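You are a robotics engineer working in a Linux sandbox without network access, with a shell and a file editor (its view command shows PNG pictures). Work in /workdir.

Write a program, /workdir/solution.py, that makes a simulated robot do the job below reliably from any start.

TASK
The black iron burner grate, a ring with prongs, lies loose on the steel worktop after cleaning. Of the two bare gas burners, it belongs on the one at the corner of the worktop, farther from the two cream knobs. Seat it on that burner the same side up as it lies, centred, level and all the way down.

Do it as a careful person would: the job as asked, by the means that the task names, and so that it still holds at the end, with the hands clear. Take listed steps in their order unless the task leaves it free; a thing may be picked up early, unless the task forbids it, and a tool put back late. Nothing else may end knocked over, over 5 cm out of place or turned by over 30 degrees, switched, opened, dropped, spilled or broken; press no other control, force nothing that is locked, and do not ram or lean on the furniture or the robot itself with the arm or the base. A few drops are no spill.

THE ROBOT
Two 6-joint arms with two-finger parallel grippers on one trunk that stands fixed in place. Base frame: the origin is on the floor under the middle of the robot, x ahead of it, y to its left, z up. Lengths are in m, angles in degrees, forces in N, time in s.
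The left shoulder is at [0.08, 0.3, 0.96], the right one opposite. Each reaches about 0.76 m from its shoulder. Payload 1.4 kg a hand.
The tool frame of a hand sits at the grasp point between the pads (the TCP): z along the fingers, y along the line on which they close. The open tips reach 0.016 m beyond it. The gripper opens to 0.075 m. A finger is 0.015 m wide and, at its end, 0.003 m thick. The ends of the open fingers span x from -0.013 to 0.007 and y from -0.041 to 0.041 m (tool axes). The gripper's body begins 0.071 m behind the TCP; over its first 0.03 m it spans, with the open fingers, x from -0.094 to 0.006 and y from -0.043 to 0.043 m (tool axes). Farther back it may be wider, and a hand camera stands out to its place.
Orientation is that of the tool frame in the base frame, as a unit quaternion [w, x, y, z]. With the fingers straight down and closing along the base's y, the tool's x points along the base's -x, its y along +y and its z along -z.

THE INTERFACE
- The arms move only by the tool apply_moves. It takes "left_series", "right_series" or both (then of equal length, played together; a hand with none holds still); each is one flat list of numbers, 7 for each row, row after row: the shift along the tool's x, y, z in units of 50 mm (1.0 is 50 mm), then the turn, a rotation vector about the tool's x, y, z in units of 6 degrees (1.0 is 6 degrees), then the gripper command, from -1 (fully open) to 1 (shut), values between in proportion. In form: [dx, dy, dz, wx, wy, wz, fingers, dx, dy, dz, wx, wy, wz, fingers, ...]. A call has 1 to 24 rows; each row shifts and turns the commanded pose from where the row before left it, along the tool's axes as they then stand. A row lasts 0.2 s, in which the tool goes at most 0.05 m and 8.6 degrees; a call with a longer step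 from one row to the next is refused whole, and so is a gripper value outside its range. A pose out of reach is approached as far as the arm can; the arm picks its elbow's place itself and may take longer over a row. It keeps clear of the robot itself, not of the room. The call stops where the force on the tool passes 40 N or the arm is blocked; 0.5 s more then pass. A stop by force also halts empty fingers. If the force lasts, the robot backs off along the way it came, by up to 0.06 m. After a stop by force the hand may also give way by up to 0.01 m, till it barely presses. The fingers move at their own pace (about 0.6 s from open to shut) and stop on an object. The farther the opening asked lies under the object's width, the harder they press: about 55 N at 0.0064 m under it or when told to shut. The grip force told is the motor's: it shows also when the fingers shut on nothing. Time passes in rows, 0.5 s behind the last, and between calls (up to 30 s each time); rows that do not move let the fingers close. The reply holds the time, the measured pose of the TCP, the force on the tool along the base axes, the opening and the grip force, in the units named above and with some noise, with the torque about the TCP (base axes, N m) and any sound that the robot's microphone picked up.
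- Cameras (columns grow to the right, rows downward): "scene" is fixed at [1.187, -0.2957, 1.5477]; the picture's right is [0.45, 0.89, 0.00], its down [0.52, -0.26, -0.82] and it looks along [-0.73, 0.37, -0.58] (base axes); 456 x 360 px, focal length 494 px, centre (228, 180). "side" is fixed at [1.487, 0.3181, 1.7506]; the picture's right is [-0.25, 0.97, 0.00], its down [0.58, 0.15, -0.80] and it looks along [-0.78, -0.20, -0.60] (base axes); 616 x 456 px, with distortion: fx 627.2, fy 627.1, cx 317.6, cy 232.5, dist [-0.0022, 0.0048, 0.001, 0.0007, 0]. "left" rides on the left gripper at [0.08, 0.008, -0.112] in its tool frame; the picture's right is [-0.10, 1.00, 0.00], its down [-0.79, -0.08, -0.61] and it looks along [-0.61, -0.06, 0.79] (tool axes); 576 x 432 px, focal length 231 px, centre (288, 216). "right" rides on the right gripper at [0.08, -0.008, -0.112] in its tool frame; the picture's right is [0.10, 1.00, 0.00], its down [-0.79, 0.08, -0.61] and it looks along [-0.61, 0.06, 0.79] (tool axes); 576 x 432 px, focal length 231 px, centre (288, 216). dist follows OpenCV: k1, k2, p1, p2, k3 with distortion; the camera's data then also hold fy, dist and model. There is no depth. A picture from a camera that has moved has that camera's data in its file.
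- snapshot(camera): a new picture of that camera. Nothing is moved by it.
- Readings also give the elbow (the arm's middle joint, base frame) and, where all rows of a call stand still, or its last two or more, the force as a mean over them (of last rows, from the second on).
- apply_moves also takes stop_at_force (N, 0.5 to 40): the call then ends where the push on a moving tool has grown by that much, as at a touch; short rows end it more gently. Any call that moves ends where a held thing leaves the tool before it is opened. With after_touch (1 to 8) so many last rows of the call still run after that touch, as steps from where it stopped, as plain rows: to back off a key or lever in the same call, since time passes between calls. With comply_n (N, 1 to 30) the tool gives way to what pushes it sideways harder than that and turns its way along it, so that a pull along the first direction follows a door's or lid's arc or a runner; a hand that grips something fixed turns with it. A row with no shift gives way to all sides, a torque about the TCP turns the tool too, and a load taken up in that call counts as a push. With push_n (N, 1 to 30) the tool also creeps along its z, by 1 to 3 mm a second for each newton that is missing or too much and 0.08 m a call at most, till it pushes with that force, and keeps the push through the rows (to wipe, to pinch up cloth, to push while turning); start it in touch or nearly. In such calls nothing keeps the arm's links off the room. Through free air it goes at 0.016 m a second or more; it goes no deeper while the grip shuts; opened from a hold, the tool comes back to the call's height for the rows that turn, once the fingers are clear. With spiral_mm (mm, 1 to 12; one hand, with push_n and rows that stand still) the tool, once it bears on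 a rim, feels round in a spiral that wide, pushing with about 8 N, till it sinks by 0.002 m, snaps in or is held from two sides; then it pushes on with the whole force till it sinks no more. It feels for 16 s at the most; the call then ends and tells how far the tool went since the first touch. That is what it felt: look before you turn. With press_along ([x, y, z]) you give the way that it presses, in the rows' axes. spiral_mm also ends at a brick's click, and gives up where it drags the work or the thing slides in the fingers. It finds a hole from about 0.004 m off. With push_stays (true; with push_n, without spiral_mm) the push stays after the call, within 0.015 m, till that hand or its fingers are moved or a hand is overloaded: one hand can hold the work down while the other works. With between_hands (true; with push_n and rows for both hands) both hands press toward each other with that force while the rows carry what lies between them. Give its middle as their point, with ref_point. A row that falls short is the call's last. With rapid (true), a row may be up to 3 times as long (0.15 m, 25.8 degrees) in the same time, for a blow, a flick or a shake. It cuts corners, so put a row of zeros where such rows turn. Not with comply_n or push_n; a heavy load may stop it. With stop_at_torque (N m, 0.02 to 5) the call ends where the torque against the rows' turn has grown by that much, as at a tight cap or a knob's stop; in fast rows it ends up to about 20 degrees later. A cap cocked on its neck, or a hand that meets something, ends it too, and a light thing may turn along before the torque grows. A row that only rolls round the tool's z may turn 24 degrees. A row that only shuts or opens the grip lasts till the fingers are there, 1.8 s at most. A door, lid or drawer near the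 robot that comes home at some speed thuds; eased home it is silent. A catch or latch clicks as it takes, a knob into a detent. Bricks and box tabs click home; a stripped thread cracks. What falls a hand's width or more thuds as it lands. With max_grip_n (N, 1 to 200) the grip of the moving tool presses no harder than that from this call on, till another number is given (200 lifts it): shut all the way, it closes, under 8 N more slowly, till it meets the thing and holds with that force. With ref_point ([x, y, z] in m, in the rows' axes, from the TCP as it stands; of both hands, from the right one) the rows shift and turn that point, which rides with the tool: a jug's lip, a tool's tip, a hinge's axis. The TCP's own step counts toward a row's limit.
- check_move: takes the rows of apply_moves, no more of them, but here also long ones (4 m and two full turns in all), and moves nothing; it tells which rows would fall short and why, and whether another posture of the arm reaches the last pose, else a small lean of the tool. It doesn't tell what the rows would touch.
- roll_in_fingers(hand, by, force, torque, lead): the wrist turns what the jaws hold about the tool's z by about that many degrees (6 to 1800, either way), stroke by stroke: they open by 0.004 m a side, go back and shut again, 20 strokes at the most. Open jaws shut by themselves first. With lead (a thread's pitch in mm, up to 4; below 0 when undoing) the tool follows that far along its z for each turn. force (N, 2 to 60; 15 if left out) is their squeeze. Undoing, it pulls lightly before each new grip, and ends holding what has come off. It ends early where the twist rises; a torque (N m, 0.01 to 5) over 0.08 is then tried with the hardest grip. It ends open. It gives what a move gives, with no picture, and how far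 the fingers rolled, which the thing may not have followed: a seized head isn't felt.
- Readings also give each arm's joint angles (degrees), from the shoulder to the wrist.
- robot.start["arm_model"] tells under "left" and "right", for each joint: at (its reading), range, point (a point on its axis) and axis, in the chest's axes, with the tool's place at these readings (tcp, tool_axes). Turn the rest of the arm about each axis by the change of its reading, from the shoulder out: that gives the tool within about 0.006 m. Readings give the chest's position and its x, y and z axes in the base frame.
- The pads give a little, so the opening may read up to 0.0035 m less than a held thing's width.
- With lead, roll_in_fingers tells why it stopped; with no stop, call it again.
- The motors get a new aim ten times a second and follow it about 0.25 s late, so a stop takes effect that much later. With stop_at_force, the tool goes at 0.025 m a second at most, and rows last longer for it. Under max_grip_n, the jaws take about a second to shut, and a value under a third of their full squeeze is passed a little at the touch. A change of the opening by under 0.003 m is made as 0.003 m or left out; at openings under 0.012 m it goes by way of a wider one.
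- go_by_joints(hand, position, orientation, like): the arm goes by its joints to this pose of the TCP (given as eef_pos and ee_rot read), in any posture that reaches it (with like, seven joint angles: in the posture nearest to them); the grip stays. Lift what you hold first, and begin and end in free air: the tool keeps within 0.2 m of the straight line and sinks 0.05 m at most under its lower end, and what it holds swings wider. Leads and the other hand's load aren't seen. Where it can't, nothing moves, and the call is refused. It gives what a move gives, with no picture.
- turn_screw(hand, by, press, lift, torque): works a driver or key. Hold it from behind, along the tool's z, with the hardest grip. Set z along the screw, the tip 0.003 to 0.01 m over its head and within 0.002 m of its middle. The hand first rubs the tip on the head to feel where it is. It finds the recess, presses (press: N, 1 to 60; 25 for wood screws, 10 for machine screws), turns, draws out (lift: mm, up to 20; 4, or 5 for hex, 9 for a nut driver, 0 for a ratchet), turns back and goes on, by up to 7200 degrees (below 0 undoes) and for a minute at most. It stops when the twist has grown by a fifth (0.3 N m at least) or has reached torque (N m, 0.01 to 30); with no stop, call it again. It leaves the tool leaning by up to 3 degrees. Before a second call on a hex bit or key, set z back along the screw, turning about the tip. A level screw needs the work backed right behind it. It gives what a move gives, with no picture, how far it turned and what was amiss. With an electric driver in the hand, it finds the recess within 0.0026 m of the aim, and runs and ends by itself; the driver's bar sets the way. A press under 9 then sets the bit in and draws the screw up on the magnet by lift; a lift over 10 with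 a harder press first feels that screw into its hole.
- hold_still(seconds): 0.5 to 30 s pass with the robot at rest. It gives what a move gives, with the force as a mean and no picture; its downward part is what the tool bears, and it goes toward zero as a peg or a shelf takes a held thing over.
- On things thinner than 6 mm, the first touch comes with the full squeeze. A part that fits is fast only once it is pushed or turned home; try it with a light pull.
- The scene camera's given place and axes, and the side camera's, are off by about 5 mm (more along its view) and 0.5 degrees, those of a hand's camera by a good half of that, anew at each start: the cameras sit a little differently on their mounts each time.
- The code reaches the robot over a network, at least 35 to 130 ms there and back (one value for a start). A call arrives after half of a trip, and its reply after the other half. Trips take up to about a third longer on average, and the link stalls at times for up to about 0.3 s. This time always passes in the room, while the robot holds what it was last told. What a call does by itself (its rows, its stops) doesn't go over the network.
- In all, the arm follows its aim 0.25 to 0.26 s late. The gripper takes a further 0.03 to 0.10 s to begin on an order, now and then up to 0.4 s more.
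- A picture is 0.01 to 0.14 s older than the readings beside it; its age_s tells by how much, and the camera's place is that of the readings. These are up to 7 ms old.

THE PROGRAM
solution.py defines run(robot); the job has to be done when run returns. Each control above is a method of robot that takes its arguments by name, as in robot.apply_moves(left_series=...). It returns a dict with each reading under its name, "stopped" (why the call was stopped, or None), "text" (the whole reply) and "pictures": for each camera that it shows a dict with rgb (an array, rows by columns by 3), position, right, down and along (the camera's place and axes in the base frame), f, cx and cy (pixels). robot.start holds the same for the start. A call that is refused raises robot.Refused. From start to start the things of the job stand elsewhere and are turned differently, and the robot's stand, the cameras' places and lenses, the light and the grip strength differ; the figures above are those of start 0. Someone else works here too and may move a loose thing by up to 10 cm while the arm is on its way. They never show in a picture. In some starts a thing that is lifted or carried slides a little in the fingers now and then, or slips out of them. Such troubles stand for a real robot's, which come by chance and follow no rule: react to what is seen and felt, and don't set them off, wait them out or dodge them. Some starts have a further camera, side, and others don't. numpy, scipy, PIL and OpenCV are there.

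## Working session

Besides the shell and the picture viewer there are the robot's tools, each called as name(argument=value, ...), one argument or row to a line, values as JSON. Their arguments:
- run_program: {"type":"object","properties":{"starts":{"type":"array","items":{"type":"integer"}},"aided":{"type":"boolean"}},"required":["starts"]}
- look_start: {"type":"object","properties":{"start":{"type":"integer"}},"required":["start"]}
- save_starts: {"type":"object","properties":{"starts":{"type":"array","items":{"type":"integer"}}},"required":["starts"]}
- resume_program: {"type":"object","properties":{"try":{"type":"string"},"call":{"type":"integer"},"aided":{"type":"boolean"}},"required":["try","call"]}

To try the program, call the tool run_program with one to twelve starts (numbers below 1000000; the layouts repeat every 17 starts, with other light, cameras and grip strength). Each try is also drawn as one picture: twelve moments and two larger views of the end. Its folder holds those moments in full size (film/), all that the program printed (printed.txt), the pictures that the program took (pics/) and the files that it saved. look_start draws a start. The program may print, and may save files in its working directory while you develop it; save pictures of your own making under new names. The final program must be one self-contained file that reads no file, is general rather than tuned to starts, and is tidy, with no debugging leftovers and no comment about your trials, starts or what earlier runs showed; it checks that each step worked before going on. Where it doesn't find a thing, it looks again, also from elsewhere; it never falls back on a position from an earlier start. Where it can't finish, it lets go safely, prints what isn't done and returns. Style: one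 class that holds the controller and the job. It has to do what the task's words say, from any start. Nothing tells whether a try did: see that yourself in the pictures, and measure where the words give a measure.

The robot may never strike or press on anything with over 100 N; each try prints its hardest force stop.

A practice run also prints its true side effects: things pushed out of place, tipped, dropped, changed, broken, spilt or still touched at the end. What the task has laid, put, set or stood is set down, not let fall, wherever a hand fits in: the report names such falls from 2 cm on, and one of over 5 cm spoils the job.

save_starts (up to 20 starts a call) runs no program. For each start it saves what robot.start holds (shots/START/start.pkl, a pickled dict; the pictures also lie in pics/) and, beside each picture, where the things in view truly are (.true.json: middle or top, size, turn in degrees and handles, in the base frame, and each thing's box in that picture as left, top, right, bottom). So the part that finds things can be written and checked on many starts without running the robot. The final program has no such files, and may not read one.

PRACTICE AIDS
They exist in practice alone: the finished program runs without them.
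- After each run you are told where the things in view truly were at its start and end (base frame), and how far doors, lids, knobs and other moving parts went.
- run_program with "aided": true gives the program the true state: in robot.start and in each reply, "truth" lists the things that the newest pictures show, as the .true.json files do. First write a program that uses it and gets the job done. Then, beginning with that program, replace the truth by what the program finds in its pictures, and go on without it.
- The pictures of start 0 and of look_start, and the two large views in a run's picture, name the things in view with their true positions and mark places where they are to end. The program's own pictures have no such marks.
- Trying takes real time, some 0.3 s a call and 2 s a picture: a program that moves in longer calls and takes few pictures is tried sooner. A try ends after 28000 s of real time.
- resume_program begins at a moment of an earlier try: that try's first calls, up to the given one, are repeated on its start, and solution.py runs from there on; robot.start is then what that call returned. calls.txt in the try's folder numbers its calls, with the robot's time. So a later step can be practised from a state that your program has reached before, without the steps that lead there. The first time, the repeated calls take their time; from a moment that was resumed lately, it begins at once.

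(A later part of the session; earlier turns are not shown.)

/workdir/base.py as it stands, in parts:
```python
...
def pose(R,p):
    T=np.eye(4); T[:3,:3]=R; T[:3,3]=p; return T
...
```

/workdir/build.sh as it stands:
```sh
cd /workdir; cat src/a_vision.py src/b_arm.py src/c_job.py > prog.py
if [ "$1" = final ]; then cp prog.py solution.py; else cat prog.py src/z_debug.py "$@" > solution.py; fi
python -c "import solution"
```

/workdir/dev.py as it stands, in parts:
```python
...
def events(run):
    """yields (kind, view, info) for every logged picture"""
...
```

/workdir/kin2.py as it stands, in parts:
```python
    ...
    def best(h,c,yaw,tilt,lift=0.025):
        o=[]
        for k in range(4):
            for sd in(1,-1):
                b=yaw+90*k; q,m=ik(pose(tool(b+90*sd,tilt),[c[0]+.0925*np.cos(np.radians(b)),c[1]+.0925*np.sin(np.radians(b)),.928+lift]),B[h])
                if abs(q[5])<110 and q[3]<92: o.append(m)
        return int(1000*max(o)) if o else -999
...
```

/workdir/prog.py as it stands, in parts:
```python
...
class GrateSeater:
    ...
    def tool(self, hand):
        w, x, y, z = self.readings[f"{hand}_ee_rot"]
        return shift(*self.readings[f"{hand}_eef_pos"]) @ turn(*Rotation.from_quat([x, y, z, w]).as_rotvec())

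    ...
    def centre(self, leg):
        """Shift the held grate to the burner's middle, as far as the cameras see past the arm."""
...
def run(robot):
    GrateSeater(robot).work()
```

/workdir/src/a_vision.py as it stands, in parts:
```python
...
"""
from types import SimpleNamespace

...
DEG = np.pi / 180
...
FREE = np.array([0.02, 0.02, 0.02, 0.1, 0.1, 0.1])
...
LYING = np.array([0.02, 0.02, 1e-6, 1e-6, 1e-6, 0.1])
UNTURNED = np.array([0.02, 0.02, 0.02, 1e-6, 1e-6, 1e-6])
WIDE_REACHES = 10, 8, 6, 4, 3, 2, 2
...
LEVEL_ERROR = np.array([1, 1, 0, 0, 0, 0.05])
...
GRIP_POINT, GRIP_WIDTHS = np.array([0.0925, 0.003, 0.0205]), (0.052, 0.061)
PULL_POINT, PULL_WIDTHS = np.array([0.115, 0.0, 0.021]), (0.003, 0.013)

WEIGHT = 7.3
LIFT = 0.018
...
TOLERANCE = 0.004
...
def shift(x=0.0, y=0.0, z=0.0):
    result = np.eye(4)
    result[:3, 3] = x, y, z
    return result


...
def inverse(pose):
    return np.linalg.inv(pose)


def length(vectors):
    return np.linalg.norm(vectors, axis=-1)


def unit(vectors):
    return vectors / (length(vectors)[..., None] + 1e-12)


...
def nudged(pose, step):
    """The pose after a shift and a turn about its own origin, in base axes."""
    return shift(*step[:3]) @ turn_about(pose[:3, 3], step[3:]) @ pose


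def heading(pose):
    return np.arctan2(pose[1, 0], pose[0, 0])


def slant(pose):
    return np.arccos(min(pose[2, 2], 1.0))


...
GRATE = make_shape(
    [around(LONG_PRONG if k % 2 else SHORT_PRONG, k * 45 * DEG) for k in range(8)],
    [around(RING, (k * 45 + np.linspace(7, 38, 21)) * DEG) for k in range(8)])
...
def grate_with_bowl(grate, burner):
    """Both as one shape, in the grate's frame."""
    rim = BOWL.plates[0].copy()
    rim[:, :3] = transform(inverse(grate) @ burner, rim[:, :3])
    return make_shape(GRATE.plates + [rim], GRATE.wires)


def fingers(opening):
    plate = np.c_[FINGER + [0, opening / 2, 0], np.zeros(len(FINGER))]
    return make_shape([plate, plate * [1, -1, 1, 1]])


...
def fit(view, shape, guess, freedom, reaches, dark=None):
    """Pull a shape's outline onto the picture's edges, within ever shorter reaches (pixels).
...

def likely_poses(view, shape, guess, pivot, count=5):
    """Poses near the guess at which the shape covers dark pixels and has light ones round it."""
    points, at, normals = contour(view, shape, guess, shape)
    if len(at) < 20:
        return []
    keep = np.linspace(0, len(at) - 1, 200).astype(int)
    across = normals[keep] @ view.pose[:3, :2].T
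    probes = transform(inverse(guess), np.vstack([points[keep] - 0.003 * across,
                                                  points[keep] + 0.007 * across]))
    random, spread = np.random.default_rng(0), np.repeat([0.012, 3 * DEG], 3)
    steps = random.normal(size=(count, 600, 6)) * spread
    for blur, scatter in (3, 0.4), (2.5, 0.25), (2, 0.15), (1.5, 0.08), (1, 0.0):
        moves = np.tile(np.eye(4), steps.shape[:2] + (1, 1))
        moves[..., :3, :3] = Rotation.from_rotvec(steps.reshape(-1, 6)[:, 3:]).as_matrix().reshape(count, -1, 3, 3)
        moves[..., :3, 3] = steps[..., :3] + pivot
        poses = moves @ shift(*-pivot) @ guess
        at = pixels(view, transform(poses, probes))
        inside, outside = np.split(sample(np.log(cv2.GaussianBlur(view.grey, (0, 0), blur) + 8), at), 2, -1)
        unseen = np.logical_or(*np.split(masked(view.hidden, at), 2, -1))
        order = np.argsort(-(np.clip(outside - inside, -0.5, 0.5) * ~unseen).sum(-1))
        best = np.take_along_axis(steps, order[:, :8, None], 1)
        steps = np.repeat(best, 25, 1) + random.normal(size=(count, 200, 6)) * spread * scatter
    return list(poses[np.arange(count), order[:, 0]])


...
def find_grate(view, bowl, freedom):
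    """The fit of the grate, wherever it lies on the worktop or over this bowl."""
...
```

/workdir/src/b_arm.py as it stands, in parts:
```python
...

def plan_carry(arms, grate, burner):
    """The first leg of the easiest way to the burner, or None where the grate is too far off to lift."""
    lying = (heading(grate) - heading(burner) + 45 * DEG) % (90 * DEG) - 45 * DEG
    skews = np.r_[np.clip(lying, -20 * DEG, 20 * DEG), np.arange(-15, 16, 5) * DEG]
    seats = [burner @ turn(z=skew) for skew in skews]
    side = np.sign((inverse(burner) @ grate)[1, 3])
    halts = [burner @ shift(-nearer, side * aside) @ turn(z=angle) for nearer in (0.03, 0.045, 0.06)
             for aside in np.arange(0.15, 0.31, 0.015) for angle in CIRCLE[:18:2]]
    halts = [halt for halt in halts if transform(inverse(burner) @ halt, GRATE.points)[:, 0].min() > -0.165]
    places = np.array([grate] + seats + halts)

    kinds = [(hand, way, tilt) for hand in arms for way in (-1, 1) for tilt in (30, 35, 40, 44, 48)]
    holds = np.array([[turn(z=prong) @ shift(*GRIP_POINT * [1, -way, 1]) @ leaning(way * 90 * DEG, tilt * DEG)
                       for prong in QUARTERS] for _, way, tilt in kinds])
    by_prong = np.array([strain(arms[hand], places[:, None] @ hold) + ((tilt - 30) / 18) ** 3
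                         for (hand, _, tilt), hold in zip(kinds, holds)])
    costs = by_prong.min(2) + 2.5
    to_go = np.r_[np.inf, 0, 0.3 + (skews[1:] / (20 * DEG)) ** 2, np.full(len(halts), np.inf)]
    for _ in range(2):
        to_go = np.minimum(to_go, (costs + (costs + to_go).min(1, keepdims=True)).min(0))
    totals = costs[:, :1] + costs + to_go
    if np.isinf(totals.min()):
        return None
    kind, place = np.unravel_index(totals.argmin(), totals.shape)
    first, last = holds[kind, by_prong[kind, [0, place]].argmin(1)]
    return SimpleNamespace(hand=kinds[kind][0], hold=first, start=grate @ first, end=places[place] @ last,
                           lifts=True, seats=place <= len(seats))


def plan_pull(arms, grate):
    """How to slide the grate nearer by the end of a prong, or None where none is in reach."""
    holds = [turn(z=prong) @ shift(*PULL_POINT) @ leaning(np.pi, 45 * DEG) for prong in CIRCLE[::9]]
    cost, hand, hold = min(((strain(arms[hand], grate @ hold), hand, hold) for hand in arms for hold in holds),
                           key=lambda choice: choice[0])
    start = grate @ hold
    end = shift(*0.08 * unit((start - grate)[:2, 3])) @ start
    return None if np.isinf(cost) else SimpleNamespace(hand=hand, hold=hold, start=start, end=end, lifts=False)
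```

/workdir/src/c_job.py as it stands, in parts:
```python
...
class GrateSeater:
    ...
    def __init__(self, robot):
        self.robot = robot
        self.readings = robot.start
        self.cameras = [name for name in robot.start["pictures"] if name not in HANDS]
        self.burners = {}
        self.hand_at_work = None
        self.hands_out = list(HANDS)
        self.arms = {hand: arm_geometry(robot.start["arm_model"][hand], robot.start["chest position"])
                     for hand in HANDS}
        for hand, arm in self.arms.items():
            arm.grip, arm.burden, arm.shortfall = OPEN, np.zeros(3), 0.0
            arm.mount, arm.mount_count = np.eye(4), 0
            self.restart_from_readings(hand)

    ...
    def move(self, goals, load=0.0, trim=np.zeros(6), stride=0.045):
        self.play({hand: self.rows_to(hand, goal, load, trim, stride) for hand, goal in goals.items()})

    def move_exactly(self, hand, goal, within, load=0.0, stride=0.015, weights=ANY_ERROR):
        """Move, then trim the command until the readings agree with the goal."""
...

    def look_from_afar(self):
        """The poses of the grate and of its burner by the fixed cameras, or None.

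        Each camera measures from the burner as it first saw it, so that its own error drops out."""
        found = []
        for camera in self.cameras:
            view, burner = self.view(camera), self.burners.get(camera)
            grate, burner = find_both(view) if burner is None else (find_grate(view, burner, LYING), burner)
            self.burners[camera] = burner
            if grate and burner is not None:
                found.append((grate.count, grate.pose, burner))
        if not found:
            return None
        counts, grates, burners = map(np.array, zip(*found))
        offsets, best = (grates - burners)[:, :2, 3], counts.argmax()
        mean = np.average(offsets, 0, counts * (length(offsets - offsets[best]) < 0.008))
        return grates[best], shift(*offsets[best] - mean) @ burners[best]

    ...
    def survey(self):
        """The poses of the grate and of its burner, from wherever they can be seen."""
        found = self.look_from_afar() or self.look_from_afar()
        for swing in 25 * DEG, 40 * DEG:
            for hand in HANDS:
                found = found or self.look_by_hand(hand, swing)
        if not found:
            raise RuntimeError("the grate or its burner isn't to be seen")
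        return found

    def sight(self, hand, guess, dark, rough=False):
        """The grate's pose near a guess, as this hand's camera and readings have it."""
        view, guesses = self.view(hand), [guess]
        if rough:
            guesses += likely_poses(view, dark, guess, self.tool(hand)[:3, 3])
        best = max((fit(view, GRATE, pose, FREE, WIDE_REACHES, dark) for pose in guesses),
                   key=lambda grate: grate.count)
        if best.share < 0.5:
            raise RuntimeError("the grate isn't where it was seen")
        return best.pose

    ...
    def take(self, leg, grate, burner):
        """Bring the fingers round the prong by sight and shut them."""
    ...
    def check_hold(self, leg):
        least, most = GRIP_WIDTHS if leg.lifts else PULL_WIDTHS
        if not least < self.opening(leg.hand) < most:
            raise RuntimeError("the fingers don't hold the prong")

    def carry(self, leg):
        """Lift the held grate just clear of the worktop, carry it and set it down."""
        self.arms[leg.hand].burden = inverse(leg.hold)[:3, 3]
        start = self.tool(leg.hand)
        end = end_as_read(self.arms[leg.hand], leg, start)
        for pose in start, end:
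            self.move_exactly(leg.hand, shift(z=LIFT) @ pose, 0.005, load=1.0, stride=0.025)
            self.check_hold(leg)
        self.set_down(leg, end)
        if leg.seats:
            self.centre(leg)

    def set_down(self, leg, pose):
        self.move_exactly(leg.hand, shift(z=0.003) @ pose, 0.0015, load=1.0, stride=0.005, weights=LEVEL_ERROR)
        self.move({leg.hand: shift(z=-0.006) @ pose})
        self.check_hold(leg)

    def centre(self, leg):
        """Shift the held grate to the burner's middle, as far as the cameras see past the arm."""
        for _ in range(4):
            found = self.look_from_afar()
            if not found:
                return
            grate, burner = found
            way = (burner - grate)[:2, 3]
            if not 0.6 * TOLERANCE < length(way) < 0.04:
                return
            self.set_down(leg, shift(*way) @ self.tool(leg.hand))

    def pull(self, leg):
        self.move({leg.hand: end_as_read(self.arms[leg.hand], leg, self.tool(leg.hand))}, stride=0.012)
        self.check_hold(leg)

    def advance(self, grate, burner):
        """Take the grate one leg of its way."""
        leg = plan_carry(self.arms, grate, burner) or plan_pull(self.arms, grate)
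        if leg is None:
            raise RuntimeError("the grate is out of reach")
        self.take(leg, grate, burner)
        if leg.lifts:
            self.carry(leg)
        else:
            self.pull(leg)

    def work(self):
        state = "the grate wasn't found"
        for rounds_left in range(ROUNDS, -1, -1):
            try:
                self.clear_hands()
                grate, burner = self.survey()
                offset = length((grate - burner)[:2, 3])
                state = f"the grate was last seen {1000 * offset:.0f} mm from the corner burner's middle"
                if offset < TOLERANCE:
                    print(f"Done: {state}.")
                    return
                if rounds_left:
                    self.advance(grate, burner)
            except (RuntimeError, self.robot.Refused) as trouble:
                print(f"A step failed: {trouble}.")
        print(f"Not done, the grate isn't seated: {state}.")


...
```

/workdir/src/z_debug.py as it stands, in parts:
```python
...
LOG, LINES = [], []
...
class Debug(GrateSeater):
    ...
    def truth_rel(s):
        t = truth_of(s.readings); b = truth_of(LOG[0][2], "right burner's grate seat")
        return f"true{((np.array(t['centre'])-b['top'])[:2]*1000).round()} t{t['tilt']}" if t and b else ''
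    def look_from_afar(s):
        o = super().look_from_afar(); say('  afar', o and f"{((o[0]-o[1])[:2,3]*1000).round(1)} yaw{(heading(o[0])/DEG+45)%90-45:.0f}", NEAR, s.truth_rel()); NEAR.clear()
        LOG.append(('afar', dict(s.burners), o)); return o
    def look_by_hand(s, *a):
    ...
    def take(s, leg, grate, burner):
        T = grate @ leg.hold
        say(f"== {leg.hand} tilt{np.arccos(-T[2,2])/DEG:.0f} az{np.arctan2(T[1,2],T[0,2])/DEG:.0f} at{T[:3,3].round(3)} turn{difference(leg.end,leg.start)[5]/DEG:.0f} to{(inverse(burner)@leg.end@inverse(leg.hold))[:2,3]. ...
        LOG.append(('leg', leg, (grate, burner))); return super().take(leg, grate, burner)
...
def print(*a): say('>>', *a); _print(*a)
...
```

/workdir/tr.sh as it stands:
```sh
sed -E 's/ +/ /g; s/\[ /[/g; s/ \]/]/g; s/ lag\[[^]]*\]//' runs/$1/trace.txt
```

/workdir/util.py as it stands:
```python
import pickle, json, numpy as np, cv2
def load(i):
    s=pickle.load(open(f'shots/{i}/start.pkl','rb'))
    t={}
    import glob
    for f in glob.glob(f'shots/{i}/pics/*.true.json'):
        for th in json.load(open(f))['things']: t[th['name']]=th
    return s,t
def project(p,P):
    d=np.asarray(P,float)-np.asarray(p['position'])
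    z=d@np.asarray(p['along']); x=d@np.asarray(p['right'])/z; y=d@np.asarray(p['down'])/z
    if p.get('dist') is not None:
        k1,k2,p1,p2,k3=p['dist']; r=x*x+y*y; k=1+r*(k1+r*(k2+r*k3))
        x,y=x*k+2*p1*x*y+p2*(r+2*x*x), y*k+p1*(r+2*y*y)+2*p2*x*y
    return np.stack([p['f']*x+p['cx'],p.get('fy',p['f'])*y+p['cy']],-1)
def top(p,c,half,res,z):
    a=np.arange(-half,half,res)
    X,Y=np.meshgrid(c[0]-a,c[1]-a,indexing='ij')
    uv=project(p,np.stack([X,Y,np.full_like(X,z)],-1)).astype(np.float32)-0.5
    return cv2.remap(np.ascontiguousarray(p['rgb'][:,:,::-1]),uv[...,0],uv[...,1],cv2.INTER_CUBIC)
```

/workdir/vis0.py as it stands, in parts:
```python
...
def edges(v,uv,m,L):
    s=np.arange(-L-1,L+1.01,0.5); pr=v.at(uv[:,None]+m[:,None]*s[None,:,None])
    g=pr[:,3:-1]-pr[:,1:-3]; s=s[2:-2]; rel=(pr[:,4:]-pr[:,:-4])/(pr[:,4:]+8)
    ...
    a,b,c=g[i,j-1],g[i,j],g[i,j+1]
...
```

```bash
cd /workdir && sed -i 's/^WIDE_REACHES = .*/WIDE_REACHES = 14, 11, 8, 6, 4, 3, 2, 2/' src/a_vision.py && bash build.sh && cat > t_close2.py <<'E'
from dev import *
import glob,os,time
from multiprocessing import Pool
def one(run):
    out=[]; rng=np.random.default_rng(1); prev=None; leg=None
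    for k,v,i in events(run):
        if k!='sight': continue
        if i.leg is not leg: leg=i.leg; n=0
        else: n+=1
        gp=lambda P:(P@leg.hold)[:3,3]
        G=[i.guess]+(likely_poses(v,i.dark,i.guess,i.tool[:3,3]) if n==0 else [])
        ref=max((fit(v,GRATE,P,FREE,WIDE_REACHES,i.dark) for P in G),key=lambda f:f.count)
        errs=[]
        if n in(1,2) and i.ok:
            for t in range(4):
                g=nudged(ref.pose,np.r_[unit(rng.normal(size=3))*0.009,rng.normal(size=3)*0.4*DEG]); f=fit(v,GRATE,g,FREE,WIDE_REACHES,i.dark); errs.append((round(1000*length(gp(f.pose)-gp(ref.pose)),1),round(f.share,2)))
        # fingers
        w=SimpleNamespace(**vars(v)); w.hidden=np.zeros_like(v.hidden); w.hidden[int(v.centre[1]+0.3*v.focal[1]):]=1; w.pose=i.tool@inverse(i.mount)@inverse(i.tool)@v.pose
        f=fit(w,fingers(i.opening),i.tool,0.3*UNTURNED,WIDE_REACHES)
        out.append(f"{run[4:]} {i.hand[0]} n{n} ok{int(i.ok)} sh{ref.share:.2f} vs logged {((inverse(i.tool)@ref.pose@leg.hold-inverse(i.tool)@i.pose@leg.hold)[:3,3]*1000).round(1)} bad{[(float(a),float(b)) for a,b in errs if a>1.2]} fing {f.share:.2f} n{f.count} {((inverse(f.pose)@i.tool-i.mount)[:3,3]*1000).round(1)}")
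    return out
if __name__=='__main__':
    runs=sorted(os.path.basename(p) for p in glob.glob('runs/008_*'))
    for l in sum(Pool(2).map(one,runs),[]): print(l)
E
python t_close2.py | sed -E 's/ +/ /g; s/\[ /[/g; s/ \]/]/g' | grep -v " n[34] "
```

```text
start1 r n0 ok1 sh0.88 vs logged [-0. -0. -0.1] bad[] fing 0.92 n99 [-0. -0. 0.1]
start1 r n1 ok1 sh0.88 vs logged [-0. -0. -0.] bad[] fing 0.85 n92 [0.2 0.1 0.5]
start1 r n2 ok1 sh0.82 vs logged [-0.1 -0. 0.1] bad[] fing 0.89 n96 [-0. 0.1 0.6]
start1 l n0 ok1 sh0.87 vs logged [0. 0. -0.] bad[] fing 0.82 n92 [-0. -0. 0.2]
start1 l n1 ok1 sh0.83 vs logged [0. 0.1 -0.6] bad[] fing 0.75 n84 [-0.1 0.1 0.5]
start1 l n2 ok1 sh0.82 vs logged [0.5 0.4 -0.2] bad[] fing 0.70 n78 [0.1 -0.3 0.1]
start11 r n0 ok1 sh0.88 vs logged [0.1 0. 0.1] bad[] fing 0.90 n101 [0. -0. 0.]
start11 r n1 ok1 sh0.90 vs logged [0. 0.1 -0.] bad[] fing 0.79 n88 [-0.2 0.1 -0.4]
start11 r n2 ok1 sh0.86 vs logged [-0.2 0.1 0.5] bad[] fing 0.76 n85 [-0.1 0. -0.5]
start12 l n0 ok1 sh0.88 vs logged [-0. -0. 0.] bad[] fing 0.90 n103 [-0.1 -0. 0.1]
start12 l n1 ok0 sh0.42 vs logged [-8.8 4.7 10.6] bad[] fing 0.85 n98 [-0.3 0.3 -0.]
start12 r n0 ok1 sh0.91 vs logged [-0. 0. -0.] bad[] fing 0.74 n80 [-0.1 -0. 0.2]
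start12 r n1 ok1 sh0.88 vs logged [0.1 0. -0.3] bad[] fing 0.58 n63 [0.3 0. 0.]
start12 r n2 ok1 sh0.91 vs logged [0. 0. 0.] bad[] fing 0.68 n76 [0.3 -0.3 -0.6]
start12 l n0 ok1 sh0.88 vs logged [0. 0. -0.] bad[] fing 0.78 n90 [0. 1. 0.5]
start12 l n1 ok1 sh0.84 vs logged [0. 0.1 -0.2] bad[] fing 0.67 n77 [-0.3 0.6 0.3]
start12 l n2 ok1 sh0.87 vs logged [0. 0.1 0.2] bad[] fing 0.73 n84 [0.1 0.5 0.3]
start13 r n0 ok1 sh0.87 vs logged [0. -0. -0.1] bad[] fing 0.92 n99 [-0. 0. 0.1]
start13 r n1 ok1 sh0.92 vs logged [0.1 -0. -0.] bad[] fing 0.85 n92 [0.4 0.7 -0.6]
start13 r n2 ok1 sh0.83 vs logged [0.1 0. 0.1] bad[] fing 0.77 n83 [-0.1 0.1 -0.5]
start14 r n0 ok1 sh0.89 vs logged [0. 0. -0.1] bad[] fing 0.91 n93 [-0. 0. 0.1]
start14 r n1 ok1 sh0.85 vs logged [0.3 0.1 -0.5] bad[] fing 0.74 n75 [-0.5 0.1 -0.4]
start14 r n2 ok1 sh0.83 vs logged [0.1 0.1 0.2] bad[] fing 0.70 n71 [-0.4 0.1 -0.]
start14 l n0 ok1 sh0.86 vs logged [0. 0. -0.] bad[] fing 0.89 n93 [-0.1 -0. 0.3]
start14 l n1 ok1 sh0.81 vs logged [-0. -0.1 -0.3] bad[] fing 0.86 n90 [-0.8 -0.1 -0.3]
start14 l n2 ok1 sh0.76 vs logged [0. 0.2 0.4] bad[] fing 0.66 n69 [-0.4 0.1 0.2]
start14 l n0 ok1 sh0.79 vs logged [0.1 -0.1 0.2] bad[] fing 0.94 n98 [-0. -0. 0.2]
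start14 l n1 ok1 sh0.79 vs logged [-0.2 -0.2 0.1] bad[] fing 0.81 n84 [-0.1 0.1 -0.4]
start14 l n2 ok1 sh0.72 vs logged [-0.1 0.1 0.] bad[] fing 0.68 n71 [-0.1 -0.4 -0.2]
start15 r n0 ok1 sh0.88 vs logged [-0. -0. 0.] bad[] fing 0.90 n103 [-0. -0. 0.1]
start15 r n1 ok1 sh0.90 vs logged [0. 0. 0.] bad[] fing 0.84 n97 [-0. -0.2 0.1]
start15 r n2 ok1 sh0.84 vs logged [-0. -0. 0.] bad[] fing 0.85 n98 [-0.1 -0.1 -0.]
start15 l n0 ok1 sh0.82 vs logged [-0.8 -1.2 0.5] bad[] fing 0.80 n90 [-0. 0. 0.2]
start15 l n1 ok1 sh0.82 vs logged [0.4 0.3 -0.2] bad[] fing 0.80 n90 [-0.3 0.1 0.3]
start15 l n2 ok1 sh0.78 vs logged [-0. 0.1 0.6] bad[] fing 0.71 n79 [0.1 -0.2 0.2]
start2 l n0 ok1 sh0.85 vs logged [0. -0. 0.1] bad[] fing 0.86 n93 [-0. 0. 0.1]
start2 l n1 ok1 sh0.84 vs logged [0.3 0.2 -0.2] bad[] fing 0.75 n82 [-0.3 -0.4 0.3]
start2 l n2 ok1 sh0.79 vs logged [0.1 0.1 -0.1] bad[] fing 0.67 n72 [-0. -0.5 0.4]
start2 l n0 ok1 sh0.86 vs logged [-0. 0. -0.] bad[] fing 0.84 n91 [0.1 -0.2 0.7]
start2 l n1 ok1 sh0.84 vs logged [0.2 0.1 -0.2] bad[] fing 0.75 n82 [-0.2 -0.6 0.]
start2 l n2 ok1 sh0.78 vs logged [0.2 0.2 -0.1] bad[] fing 0.68 n73 [-0.3 -0.2 -0.]
start4 r n0 ok1 sh0.87 vs logged [0. -0. 0.] bad[] fing 0.88 n95 [-0. -0. 0.1]
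start4 r n1 ok1 sh0.85 vs logged [-0.1 -0. 0.] bad[] fing 0.81 n87 [0.1 0.7 0.1]
start4 r n2 ok1 sh0.77 vs logged [-0.3 0.2 0.6] bad[] fing 0.87 n94 [-0. 0. 0.1]
start4 l n0 ok1 sh0.87 vs logged [0. 0.1 -0.] bad[] fing 0.82 n92 [0. 0. -0.]
start4 l n1 ok1 sh0.81 vs logged [0.1 0. -0.5] bad[] fing 0.71 n80 [0.3 0.6 0.2]
start4 l n2 ok1 sh0.79 vs logged [0.2 0.2 -0.2] bad[] fing 0.69 n77 [0.2 0.4 0.3]
start6 r n0 ok1 sh0.89 vs logged [0. -0. -0.] bad[] fing 0.92 n99 [-0. -0. 0.1]
start6 r n1 ok0 sh0.10 vs logged [-1. -3.6 -7.6] bad[] fing 0.81 n87 [0.3 -0.4 -0.3]
start6 r n0 ok1 sh0.90 vs logged [0. 0. 0.] bad[] fing 0.83 n90 [0.2 -0.1 -0.6]
start6 r n1 ok1 sh0.83 vs logged [-0. 0. 0.] bad[] fing 0.86 n93 [0.1 -0.1 -0.5]
start6 r n2 ok1 sh0.83 vs logged [-0.6 0.2 1.2] bad[] fing 0.87 n94 [0.1 -0. -0.1]
start6 l n0 ok1 sh0.85 vs logged [-0.1 -0.1 0.] bad[] fing 0.83 n93 [-0. -0. 0.]
start6 l n1 ok1 sh0.82 vs logged [0.2 0.3 -0.7] bad[] fing 0.75 n84 [0.1 -0.1 0.]
start6 l n2 ok1 sh0.85 vs logged [0.5 0.5 -0.5] bad[] fing 0.72 n81 [0.2 0.4 0.1]
start7 r n0 ok1 sh0.88 vs logged [0. 0. 0.1] bad[] fing 0.83 n90 [-0. 0. 0.]
start7 r n1 ok1 sh0.86 vs logged [0.1 -0. -0.] bad[] fing 0.81 n88 [0. 0.1 0.1]
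start7 r n2 ok1 sh0.75 vs logged [-4.9 -1.2 6.] bad[] fing 0.86 n93 [0. 0. 0.]
start7 r n0 ok1 sh0.88 vs logged [-0. 0. 0.1] bad[] fing 0.82 n89 [-0.1 -0.3 0.5]
start7 r n1 ok1 sh0.85 vs logged [0.1 -0. -0.] bad[] fing 0.81 n87 [-0.3 0.3 -0.4]
start7 r n2 ok1 sh0.74 vs logged [-4.5 -0.8 5.2] bad[] fing 0.84 n91 [-0.5 0. -0.4]
start7 l n0 ok1 sh0.88 vs logged [0. -0. -0.] bad[] fing 0.93 n100 [-0. -0. 0.1]
start7 l n1 ok1 sh0.85 vs logged [0. -0.1 0.3] bad[] fing 0.88 n95 [-0.3 -0.2 0.3]
start7 l n2 ok1 sh0.86 vs logged [-0.1 -0.1 0.3] bad[] fing 0.74 n80 [-0.1 0.1 0.7]
start8 l n0 ok1 sh0.86 vs logged [0. 0.1 -0.1] bad[] fing 0.80 n93 [-0. 0. 0.2]
start8 l n1 ok1 sh0.84 vs logged [0.1 0.1 -0.] bad[] fing 0.78 n90 [-0.5 0.8 0.6]
start8 l n2 ok1 sh0.77 vs logged [0.1 0. 0.] bad[] fing 0.77 n89 [-0.2 0.3 1.2]
start8 l n0 ok1 sh0.85 vs logged [0.2 0. -0.5] bad[] fing 0.82 n95 [-0.1 0. 0.2]
start8 l n1 ok1 sh0.84 vs logged [-0.1 -0.1 0.2] bad[] fing 0.78 n90 [-0.4 -0.3 -0.]
start8 l n2 ok1 sh0.75 vs logged [-0.2 -0.1 0.4] bad[] fing 0.76 n88 [0.2 -0.3 0.2]
start9 l n0 ok1 sh0.86 vs logged [0. -0. -0.1] bad[] fing 0.92 n101 [0. 0. 0.1]
start9 l n1 ok1 sh0.86 vs logged [-0.2 -0.1 0.6] bad[] fing 0.90 n100 [-0.3 0.2 0.3]
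start9 l n2 ok1 sh0.86 vs logged [-0.1 0.1 0.2] bad[] fing 0.75 n83 [0.2 0.2 0.4]
```

```bash
cd /workdir && grep -n "WIDE_REACHES =\|noise\[:, None\], reach\|doubt" src/a_vision.py && grep -n "rail" src/b_arm.py && ls runs | tail -3 && cat runs/008_start6/printed.txt && bash tr.sh 008_start6 | tail -32 | cut -c1-200
```

```text
47:WIDE_REACHES = 14, 11, 8, 6, 4, 3, 2, 2
255:    edge, and the doubt that these leave about its x and y."""
260:            return SimpleNamespace(pose=guess, count=0, share=0.0, doubt=1.0)
265:        offsets, found = edge_offsets(view, at, normals * noise[:, None], reach)
275:    return SimpleNamespace(pose=pose, count=good.sum(), share=good.mean(), doubt=np.sqrt(np.trace(level[:2, :2])))
430:    return max((grate for grate in fits if grate.share > 0.7 and grate.doubt < 0.0009),
58:    rail = balls(tool, *([x, y, -0.085, 0.025] for x, y in ((0, 0.04), (0, -0.04), (-0.09, -0.04), (-0.09, 0.04))))
59:    return make_shape([rail], [np.vstack(links + [gripper]),
008_start7
008_start8
008_start9
A step failed: the grate isn't where it was seen.
Done: the grate was last seen 3 mm from the corner burner's middle.
 sight fing0.75[-3.2 0.5 1.8] sh[0.78] n190 doubt0.6 d[0.7 -0.2 0.1][-0.1 -0.1 -0.1]
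 83.0 set_grip l n 3 p[0.6 0.048 0.933] e[-1.2 0.3 1.9][0.2 0.6 -0.3] m32 F3 w57.4 | [0.589, -0.045] y172.0 t0 [0.91, 0.934]
 85.0 carry l n 7 p[0.599 0.05 0.958] e[-1.3 1.1 6.5][-0.4 0.1 0.2] m24 F9 w57.4 | [0.588, -0.043] y172.0 t0 [0.931, 0.956]
 85.7 carry l n 1 p[0.599 0.049 0.958] e[-1. 0.9 6.6][0. 0. 0.] m24 F8 w57.4 | [0.588, -0.042] y172.0 t1 [0.929, 0.957]
 86.5 carry l n 1 p[0.602 0.048 0.956] e[1.7 -0.2 4.5][-0.3 -0.6 0.] m25 F7 w57.4 | [0.591, -0.044] y172.0 t1 [0.927, 0.956]
 89.2 carry l n11 p[0.643 0.2 0.936] e[3.3 -2.1 -15.8][0.5 0.9 0.3] m36 F8 w57.4 | [0.632, 0.108] y172.0 t0 [0.908, 0.933]
 90.0 carry l n 1 p[0.642 0.202 0.952] e[2.2 -0.5 1.][-0.2 -0.5 -0.1] m37 F9 w57.4 | [0.631, 0.11] y172.0 t1 [0.923, 0.953]
 91.5 set_down l n 5 p[0.64 0.203 0.938] e[0.3 0.7 2.1][-0.2 -0. 0.] m42 F9 w57.4 | [0.629, 0.11] y172.0 t1 [0.911, 0.939]
 93.5 set_down l n 7 p[0.637 0.203 0.931] e[-2.3 0.5 4.][0.2 0.2 -0.3] m46 F6 w57.4 | [0.627, 0.111] y171.0 t0 [0.908, 0.932]
 afar [-1.7 2.7] yaw-9 ['[-1.7 2.9] sh0.93 n161', '[-1.7 2.5] sh0.96 n155'] true[-2. 4.] t0
 97.8 set_down l n 7 p[0.637 0.2 0.938] e[-1.8 0.3 3.6][-0.2 0. -0.1] m44 F8 w57.4 | [0.627, 0.111] y171.0 t0 [0.911, 0.937]
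 98.6 set_down l n 1 p[0.638 0.201 0.938] e[-0.8 0.7 4.][-0.3 0. 0.] m43 F19 w57.4 | [0.627, 0.111] y171.0 t0 [0.913, 0.937]
100.5 set_down l n 7 p[0.636 0.202 0.931] e[-3.1 2. 5.4][0.2 0.4 0.2] m46 F3 w57.4 | [0.626, 0.111] y172.0 t0 [0.908, 0.932]
 afar [-2.6 3.] yaw-8 ['[-2.5 3.3] sh0.95 n162', '[-2.8 2.7] sh0.94 n146'] true[-3. 4.] t0
104.9 set_down l n 7 p[0.636 0.199 0.94] e[-2.1 -0.3 5.8][-0.4 -0.1 -0.3] m42 F9 w57.4 | [0.626, 0.109] y171.0 t0 [0.914, 0.938]
105.6 set_down l n 1 p[0.638 0.199 0.941] e[-0.4 -0.3 7.3][-0.5 -0.3 -0.2] m41 F13 w57.4 | [0.627, 0.109] y171.0 t0 [0.916, 0.94]
107.6 set_down l n 7 p[0.636 0.2 0.931] e[-2.5 1.4 6.5][0.1 0.1 0.1] m45 F7 w57.4 | [0.626, 0.11] y172.0 t0 [0.908, 0.932]
 afar [-2.6 1.2] yaw-8 ['[-2.5 1.3] sh0.96 n161', '[-2.6 1.] sh0.95 n148'] true[-3. 3.] t0
112.0 set_down l n 7 p[0.637 0.199 0.942] e[-1.3 -0.3 7.3][-0.3 -0.3 -0.1] m41 F7 w57.4 | [0.627, 0.11] y172.0 t0 [0.916, 0.94]
114.0 set_down l n 7 p[0.634 0.201 0.931] e[-4.2 2.2 6.][-0. 0.5 0.2] m44 F9 w57.4 | [0.625, 0.111] y172.0 t0 [0.908, 0.932]
 afar [-3.9 2.1] yaw-8 ['[-3.7 2.4] sh0.96 n165', '[-4.1 1.8] sh0.97 n148'] true[-4. 4.] t0
118.4 set_down l n 7 p[0.637 0.2 0.942] e[-1.7 0.9 7.7][-0.4 -0.1 -0.] m39 F8 w57.4 | [0.627, 0.11] y172.0 t0 [0.916, 0.94]
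119.2 set_down l n 1 p[0.637 0.199 0.942] e[-1.7 -0. 7.4][-0.3 -0.1 -0.1] m39 F13 w57.4 | [0.627, 0.11] y172.0 t0 [0.917, 0.94]
119.9 set_down l n 1 p[0.639 0.199 0.941] e[0.8 -0.5 7.2][-0.3 -0.3 0.1] m37 F14 w57.4 | [0.63, 0.11] y172.0 t0 [0.916, 0.941]
121.9 set_down l n 7 p[0.637 0.201 0.931] e[-1.7 2. 5.9][0.1 0.3 0.1] m41 F7 w57.4 | [0.628, 0.111] y172.0 t0 [0.908, 0.932]
122.6 ease_down l n 1 p[0.637 0.203 0.931] e[0.5 1.6 7.9][0. -0.4 0.3] m43 F9 w57.4 | [0.628, 0.111] y172.0 t0 [0.908, 0.932]
124.8 set_grip l n 3 p[0.637 0.203 0.931] e[0.5 1.4 8.1][0. -0.4 0.3] m43 F0 w74.9 | [0.628, 0.111] y172.0 t0 [0.908, 0.932]
126.5 clear_hands l n 5 p[0.6 0.208 0.98] e[2.1 -0.6 -5.7][0.1 0.5 -0.1] m53 F11 w74.9 | [0.628, 0.111] y172.0 t0 [0.908, 0.932]
127.2 clear_hands l n 1 p[0.597 0.208 0.997] e[-0.3 -0. -8.7][0.1 0.8 -0.2] m45 F4 w74.9 | [0.628, 0.111] y172.0 t0 [0.908, 0.932]
132.5 clear_hands l n23 p[0.138 0.591 1.022] e[0.2 1.7 1.8][0.2 -0. -0.1] m181 F7 w74.9 | [0.628, 0.111] y172.0 t0 [0.908, 0.932]
 afar [-1.1 2.4] yaw-8 ['[-0.9 2.8] sh0.95 n204', '[-1.2 1.9] sh0.96 n195'] true[-1. 4.] t0
>> Done: the grate was last seen 3 mm from the corner burner's middle.
```

```bash
cd /workdir && cat t_fixed.py && ls shots | tr '\n' ' ' && python -c "
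import json,glob
f=sorted(glob.glob('shots/0/pics/*scene*.true.json')+glob.glob('shots/0/*scene*.true.json'))[0]; print(open(f).read()[:2500])"
```

```text
from dev import *
import time,os
ids=[int(a) for a in sys.argv[1:]] or sorted(int(a) for a in os.listdir('shots')); R=[]
for i in ids:
    s,t=load(i); g=t['burner grate']; b=np.array(t["right burner's grate seat"]['top'])
    for c in ('scene','side'):
        if c not in s['pictures']: continue
        v=make_view(s['pictures'][c]); t0=time.time()
        B0=find_corner_bowl(v,UNTURNED)
        if B0 is None: print(i,c,'no bowl'); continue
        G=find_grate(v,B0,LEVEL)
        if G is None: print(i,c,'no grate',B0[:3,3]); continue
        B=find_burner(v,B0,G.pose[2,3])
        if B is None: print(i,c,'no caps',B0[:3,3]); continue
        rel=((G.pose-B)[:2,3]-(np.array(g['centre'])-b)[:2])*1000
        if length(rel)<50: R.append(np.r_[(B[:3,3]-b)*1000,rel])
        print(i,c,'B',((B[:3,3]-b)*1000).round(),round(heading(B)/DEG),'G',rel.round(1),round((heading(G.pose)/DEG-g['yaw']+45)%90-45,1),round(G.share,2),G.count,round(time.time()-t0,1))
print(np.median(R,0),np.std(R,0))
0 1 10 11 12 13 14 15 16 17 18 19 2 3 4 5 6 7 8 9 {"time_s": 0.0, "things": [{"name": "burner grate", "centre": [0.615, -0.113, 0.922], "size": [0.242, 0.242, 0.024], "yaw": -146.0, "tilt": 0, "foot_top_z": [0.91, 0.933], "box": [85, 224, 249, 351]}, {"name": "right burner's grate seat", "top": [0.629, 0.207, 0.91], "size": [0.04, 0.04], "yaw": -180.0}, {"name": "drip bowl", "centre": [0.629, 0.207, 0.893], "size": [0.228, 0.228, 0.025], "yaw": -180.0, "tilt": 0, "foot_top_z": [0.881, 0.906], "box": [268, 198, 387, 278]}]}
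```

```bash
cd /workdir && python t_fixed.py | sed -E 's/ +/ /g; s/\[ /[/g; s/ \]/]/g' && cat > t_bias.py <<'E'
from dev import *
import glob,os
from multiprocessing import Pool
def one(run):
    out=[]
    for k,v,i in events(run):
        if k!='afar' or i.true is None or i.held or length((i.true-i.burner)[:2,3])>0.03: continue
        g=find_grate(v,i.burner,LYING)
        f=fit(v,GRATE,g.pose,FREE*[1,1,1e-4,1,1,1],(4,3,3,2,2),grate_with_bowl(g.pose,i.burner))
        out.append((run,i.cam,((g.pose-i.true)[:2,3]*1000).round(1),round(heading(i.true)/DEG),round(g.share,2),g.count,round(g.doubt*1000,2),'slant',round(slant(f.pose)/DEG,1),round(f.share,2)))
    return out
if __name__=='__main__':
    runs=sorted(os.path.basename(p) for p in glob.glob('runs/008_*'))
    R=sum(Pool(2).map(one,runs),[])
    for r in R: print(*r)
    print(np.mean([r[2] for r in R],0),np.std([r[2] for r in R],0))
E
python t_bias.py
```

```text
0 scene B [-4. -3. -4.] 2 G [2.1 -0.2] 0.5 0.89 803 1.9
0 side B [2. 5. -4.] 0 G [-1.4 0.2] -0.0 0.95 767 1.8
1 scene B [-1. -9. -4.] 1 G [1. 2.7] -0.5 0.84 810 1.8
1 side no bowl
2 scene no bowl
2 side B [6. -2. 6.] 0 G [-1.3 -0.2] -0.3 0.89 693 1.8
3 scene B [-8. 1. -7.] 2 G [1.4 1.3] 0.7 0.95 808 1.8
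3 side no bowl
4 scene B [-3. -10. 10.] 0 G [-0.8 0.3] -0.9 0.98 812 1.7
4 side B [4. 0. 0.] 2 G [-2.1 -0.4] -0.7 0.87 731 1.8
5 scene B [-5. 9. 10.] 1 G [0. 1.6] -0.3 0.98 757 1.8
5 side B [-4. -1. 1.] 1 G [-0.5 0.7] -0.5 0.91 713 1.8
6 scene B [2. 7. 3.] 1 G [-0.4 -0.9] -0.7 0.93 748 1.8
6 side no grate [0.63415709 0.10597989 0.91547145]
7 scene B [3. -4. 7.] 0 G [1. -0.4] 0.3 0.99 856 1.9
7 side B [-0. -4. 1.] 1 G [0.9 0.] 0.4 0.91 771 1.9
8 scene B [0. 13. -11.] 1 G [0.8 -0.6] 0.2 0.98 824 1.9
8 side B [-5. 4. -2.] 3 G [-0.5 1.8] -0.4 0.97 870 1.9
9 scene B [-3. 8. 8.] 2 G [4.5 -1.2] 1.4 0.96 750 1.9
9 side B [-2. 4. -4.] 0 G [1.1 0.1] 0.6 0.96 688 1.9
10 scene B [-7. 4. 7.] 1 G [0.2 -1.8] -0.0 0.72 654 1.9
10 side B [-5. 2. 7.] 1 G [1.8 -1.7] 0.3 0.84 656 1.9
11 scene no grate [0.628606 0.06242077 0.9127974]
11 side B [3. -4. 2.] 0 G [-2.8 0.3] -0.3 0.86 747 1.9
12 scene B [2. -4. 11.] 3 G [0.6 0.5] -0.1 0.98 734 1.7
12 side B [1. 7. -3.] 0 G [-0.3 -0.] -0.5 0.93 815 1.8
13 scene B [5. -4. 6.] 0 G [-0.8 0.2] -0.2 0.98 751 1.8
13 side B [3. -2. 3.] 1 G [-0.6 -1.3] 0.3 0.89 633 1.7
14 scene no bowl
14 side B [-4. -1. -4.] 1 G [0.3 -0.4] 0.4 0.74 603 1.7
15 scene B [-0. 1. -6.] 1 G [1.2 0.2] 0.4 0.99 774 1.7
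15 side B [2. 4. -1.] 2 G [-0.3 -0.2] 0.3 0.85 710 1.8
16 scene B [2. 8. -10.] 2 G [0.3 -0.1] -0.3 0.97 846 1.8
16 side B [7. 4. -0.] 1 G [-0.8 0.5] -0.5 0.91 765 1.8
17 scene B [7. -12. -0.] 1 G [-0.2 0.] 0.1 1.0 906 1.8
17 side no bowl
18 scene B [3. 9. -3.] 0 G [-0.6 0.8] -0.7 0.98 784 1.7
18 side B [-5. -1. -0.] 2 G [0.3 0.3] -0.3 0.77 600 1.8
19 scene B [-9. 9. 4.] 2 G [2.7 -1.2] 0.8 0.93 876 1.8
19 side B [1. -5. 6.] 2 G [-1.8 -0.2] -0.1 0.92 780 1.8
[0.37354905 0.83598743 0.28224499 0.01536073 0.0038034] [4.29551412 5.86640581 5.63888713 1.41454423 0.9457562]
008_start1 scene [-0.  -0.6] 82 0.97 197 0.56 slant 0.7 0.97
008_start1 side [ 0.  -0.2] 82 0.97 145 0.45 slant 0.3 0.96
008_start11 scene [-0.2 -1.5] 92 0.97 192 0.48 slant 1.0 0.98
008_start11 side [-0.4 -1. ] 92 0.86 133 0.34 slant 0.3 0.85
008_start12 scene [0.2 1.9] -99 0.84 192 0.5 slant 1.0 0.85
008_start12 side [-0.4  0.1] -99 0.89 139 0.32 slant 0.1 0.89
008_start13 scene [-0.3  0.1] 1 0.91 202 0.54 slant 1.0 0.99
008_start13 side [-0.1 -1.7] 1 0.97 147 0.37 slant 0.0 0.97
008_start14 scene [ 0.2 -1.4] -97 0.91 113 0.46 slant 0.7 0.9
008_start14 side [-0.1 -2.7] -97 0.98 196 0.52 slant 0.3 1.0
008_start15 scene [0.2 0.3] -90 0.95 192 0.52 slant 0.3 0.95
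008_start15 side [ 0.  -0.8] -90 0.97 205 0.53 slant 0.4 0.97
008_start2 scene [ 0.1 -0.1] 2 0.96 193 0.5 slant 0.6 0.97
008_start2 side [ 0.4 -1.7] 2 0.95 145 0.37 slant 0.2 0.95
008_start4 scene [-0.  0.] 91 0.93 181 0.49 slant 0.9 0.96
008_start4 side [-0.1 -1.4] 91 0.92 143 0.32 slant 0.3 0.91
008_start6 scene [ 0.1 -1.2] 172 0.95 204 0.45 slant 0.6 0.96
008_start6 side [-0.2 -2.1] 172 0.96 195 0.62 slant 0.2 0.95
008_start7 scene [ 0.2 -0.4] 175 0.94 173 0.5 slant 0.6 0.96
008_start7 side [-0.4 -1.4] 175 0.81 120 0.42 slant 0.8 0.86
008_start8 scene [-0.1  0.4] -10 0.82 202 0.45 slant 1.6 0.88
008_start8 side [-0.3  1.5] -10 0.9 190 0.54 slant 0.3 0.9
008_start8 scene [ 0.5 -0.1] -9 0.93 181 0.49 slant 0.5 0.94
008_start8 side [0.3 1. ] -9 0.95 146 0.61 slant 0.5 0.96
008_start9 scene [ 0.4 -0.2] 18 0.91 179 0.38 slant 0.4 0.92
008_start9 side [1.9 0.7] 18 0.9 174 0.46 slant 0.7 0.92
[ 0.07307692 -0.48076923] [0.44250832 1.09052536]
```

```bash
cd /workdir && cat > t_bias.py <<'E'
from dev import *
import glob,os
from multiprocessing import Pool
def one(run):
    out=[]
    for k,v,i in events(run):
        if k!='afar' or i.true is None or i.held: continue
        g=find_grate(v,i.burner,LYING)
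        f=find_grate(v,i.burner,FREE*[1,1,1e-4,1,1,1])
        h=find_grate(v,i.burner,FREE*[1,1,.1,1,1,1])
        out.append(np.r_[length((i.true-i.burner)[:2,3])<0.03,((g.pose-i.true)[:2,3]*1000),((f.pose-i.true)[:2,3]*1000),slant(f.pose)/DEG,((h.pose-i.true)[:3,3]*1000),slant(h.pose)/DEG])
    return out
if __name__=='__main__':
    runs=sorted(os.path.basename(p) for p in glob.glob('runs/008_*'))
    R=np.array(sum(Pool(2).map(one,runs),[]))
    for on in 0,1:
        a=R[R[:,0]==on][:,1:]; print(on,len(a),'mean',a.mean(0).round(1),'std',a.std(0).round(1),'max',np.abs(a).max(0).round(1))
E
python t_bias.py
```

```text
0 47 mean [ 0.1 -0.1  0.1 -0.1  0.2  0.1 -0.2  0.1  0.3] std [1.2 0.7 1.1 0.7 0.1 1.1 0.8 0.6 0.1] max [4.6 2.7 4.5 2.6 0.6 4.5 2.5 1.5 0.7]
1 26 mean [ 0.1 -0.5  0.1 -0.5  0.8  0.1 -0.5  0.   0.8] std [0.4 1.1 0.5 1.  0.9 0.6 1.1 0.4 0.9] max [1.9 2.7 1.7 2.4 3.7 2.3 2.6 1.  3.7]
```

```bash
cd /workdir && python - <<'E'
def sub(path, pairs):
    s=open(path).read()
    for a,b in pairs:
        assert s.count(a)==1,(path,a,s.count(a)); s=s.replace(a,b)
    open(path,'w').write(s)
sub('src/a_vision.py',[
('from types import SimpleNamespace','from collections import Counter\nfrom types import SimpleNamespace'),
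('''    return max((grate for grate in fits if grate.share > 0.7 and grate.doubt < 0.0009),
               key=lambda grate: grate.count, default=None)''','''    return max(filter(convincing, fits), key=lambda grate: grate.count, default=None)'''),
('''def likely_poses(''','''def convincing(found):
    """The less of an outline is in view, the more of it has to lie on edges."""
    return found.doubt < 0.0009 and found.share > 0.5 + 2 / np.sqrt(found.count + 1)


def likely_poses('''),
])
sub('src/b_arm.py',[
('def plan_carry(arms, grate, burner):','def plan_carry(arms, grate, burner, misses):'),
('''    """The first leg of the easiest way to the burner, or None where the grate is too far off to lift."""''',
'''    """The first leg of the easiest way to the burner, or None where the grate is too far off to lift.

    A kind of hold counts as harder for each time that it has missed."""'''),
('    costs = by_prong.min(2) + 2.5\n','    costs = by_prong.min(2) + [[2.5 + 0.3 * misses[kind] ** 3] for kind in kinds]\n'),
('''    return SimpleNamespace(hand=kinds[kind][0], hold=first, start=grate @ first, end=places[place] @ last,
                           lifts=True, seats=place <= len(seats))''','''    return SimpleNamespace(kind=kinds[kind], hand=kinds[kind][0], hold=first, start=grate @ first,
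                           end=places[place] @ last, seats=place <= len(seats))'''),
('''    return None if np.isinf(cost) else SimpleNamespace(hand=hand, hold=hold, start=start, end=end, lifts=False)''',
'''    return None if np.isinf(cost) else SimpleNamespace(kind=PULL, hand=hand, hold=hold, start=start, end=end)'''),
])
sub('src/a_vision.py',[('''PULL_POINT, PULL_WIDTHS = np.array([0.115, 0.0, 0.021]), (0.003, 0.013)
''','''PULL_POINT, PULL_WIDTHS = np.array([0.115, 0.0, 0.021]), (0.003, 0.013)
PULL = "pull"
''')])
sub('src/c_job.py',[
('        self.burners = {}\n','        self.burners = {}\n        self.misses = Counter()\n'),
('def look_from_afar(self):','def look_from_afar(self, freedom):'),
('find_grate(view, burner, LYING)','find_grate(view, burner, freedom)'),
('self.look_from_afar() or self.look_from_afar()','self.look_from_afar(LYING) or self.look_from_afar(FREE)'),
('        if best.share < 0.5:','        if best.share < 0.6:'),
('GRIP_WIDTHS if leg.lifts else PULL_WIDTHS','PULL_WIDTHS if leg.kind == PULL else GRIP_WIDTHS'),
('''        self.set_down(leg, end)
        if leg.seats:
            self.centre(leg)

    def set_down(self, leg, pose):
        self.move_exactly(leg.hand, shift(z=0.003) @ pose, 0.0015, load=1.0, stride=0.005, weights=LEVEL_ERROR)
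        self.move({leg.hand: shift(z=-0.006) @ pose})
        self.check_hold(leg)

    def centre(self, leg):
''','''        drift = self.set_down(leg, end)
        if leg.seats:
            self.centre(leg, drift)

    def set_down(self, leg, pose):
        """Hover over this pose and lower the grate; gives how far the hand drifted in lowering it."""
        self.move_exactly(leg.hand, shift(z=0.003) @ pose, 0.0015, load=1.0, stride=0.005, weights=LEVEL_ERROR)
        hovering = self.tool(leg.hand)
        self.move({leg.hand: shift(z=-0.006) @ pose})
        self.check_hold(leg)
        return (self.tool(leg.hand) - hovering)[:2, 3]

    def centre(self, leg, drift):
'''),
('found = self.look_from_afar()\n','found = self.look_from_afar(LYING)\n'),
('            self.set_down(leg, shift(*way) @ self.tool(leg.hand))','            drift = self.set_down(leg, shift(*way - drift) @ self.tool(leg.hand))'),
('plan_carry(self.arms, grate, burner)','plan_carry(self.arms, grate, burner, self.misses)'),
('''        self.take(leg, grate, burner)
        if leg.lifts:
            self.carry(leg)
        else:
            self.pull(leg)''','''        self.misses[leg.kind] += 1
        self.take(leg, grate, burner)
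        self.misses[leg.kind] = 0
        if leg.kind == PULL:
            self.pull(leg)
        else:
            self.carry(leg)'''),
('                if offset < TOLERANCE:','                if offset < TOLERANCE and slant(grate) < 4 * DEG:'),
])
sub('src/z_debug.py',[
('def look_from_afar(s):','def look_from_afar(s, fr):'),('super().look_from_afar()','super().look_from_afar(fr)'),
("yaw{(heading(o[0])/DEG+45)%90-45:.0f}\", NEAR, s.truth_rel()); NEAR.clear()\n        LOG","yaw{(heading(o[0])/DEG+45)%90-45:.0f} sl{slant(o[0])/DEG:.1f}\", NEAR, s.truth_rel()); NEAR.clear()\n        LOG"),
("{'' if leg.lifts else 'PULL'}","{'PULL' if leg.kind == PULL else ''}"),
])
E
cat > x_scene.py <<'E'

_init = Debug.__init__
def __init__(s, r): _init(s, r); s.cameras = ['scene']
Debug.__init__ = __init__
E
bash build.sh x_scene.py
```

```text
(no output)
```

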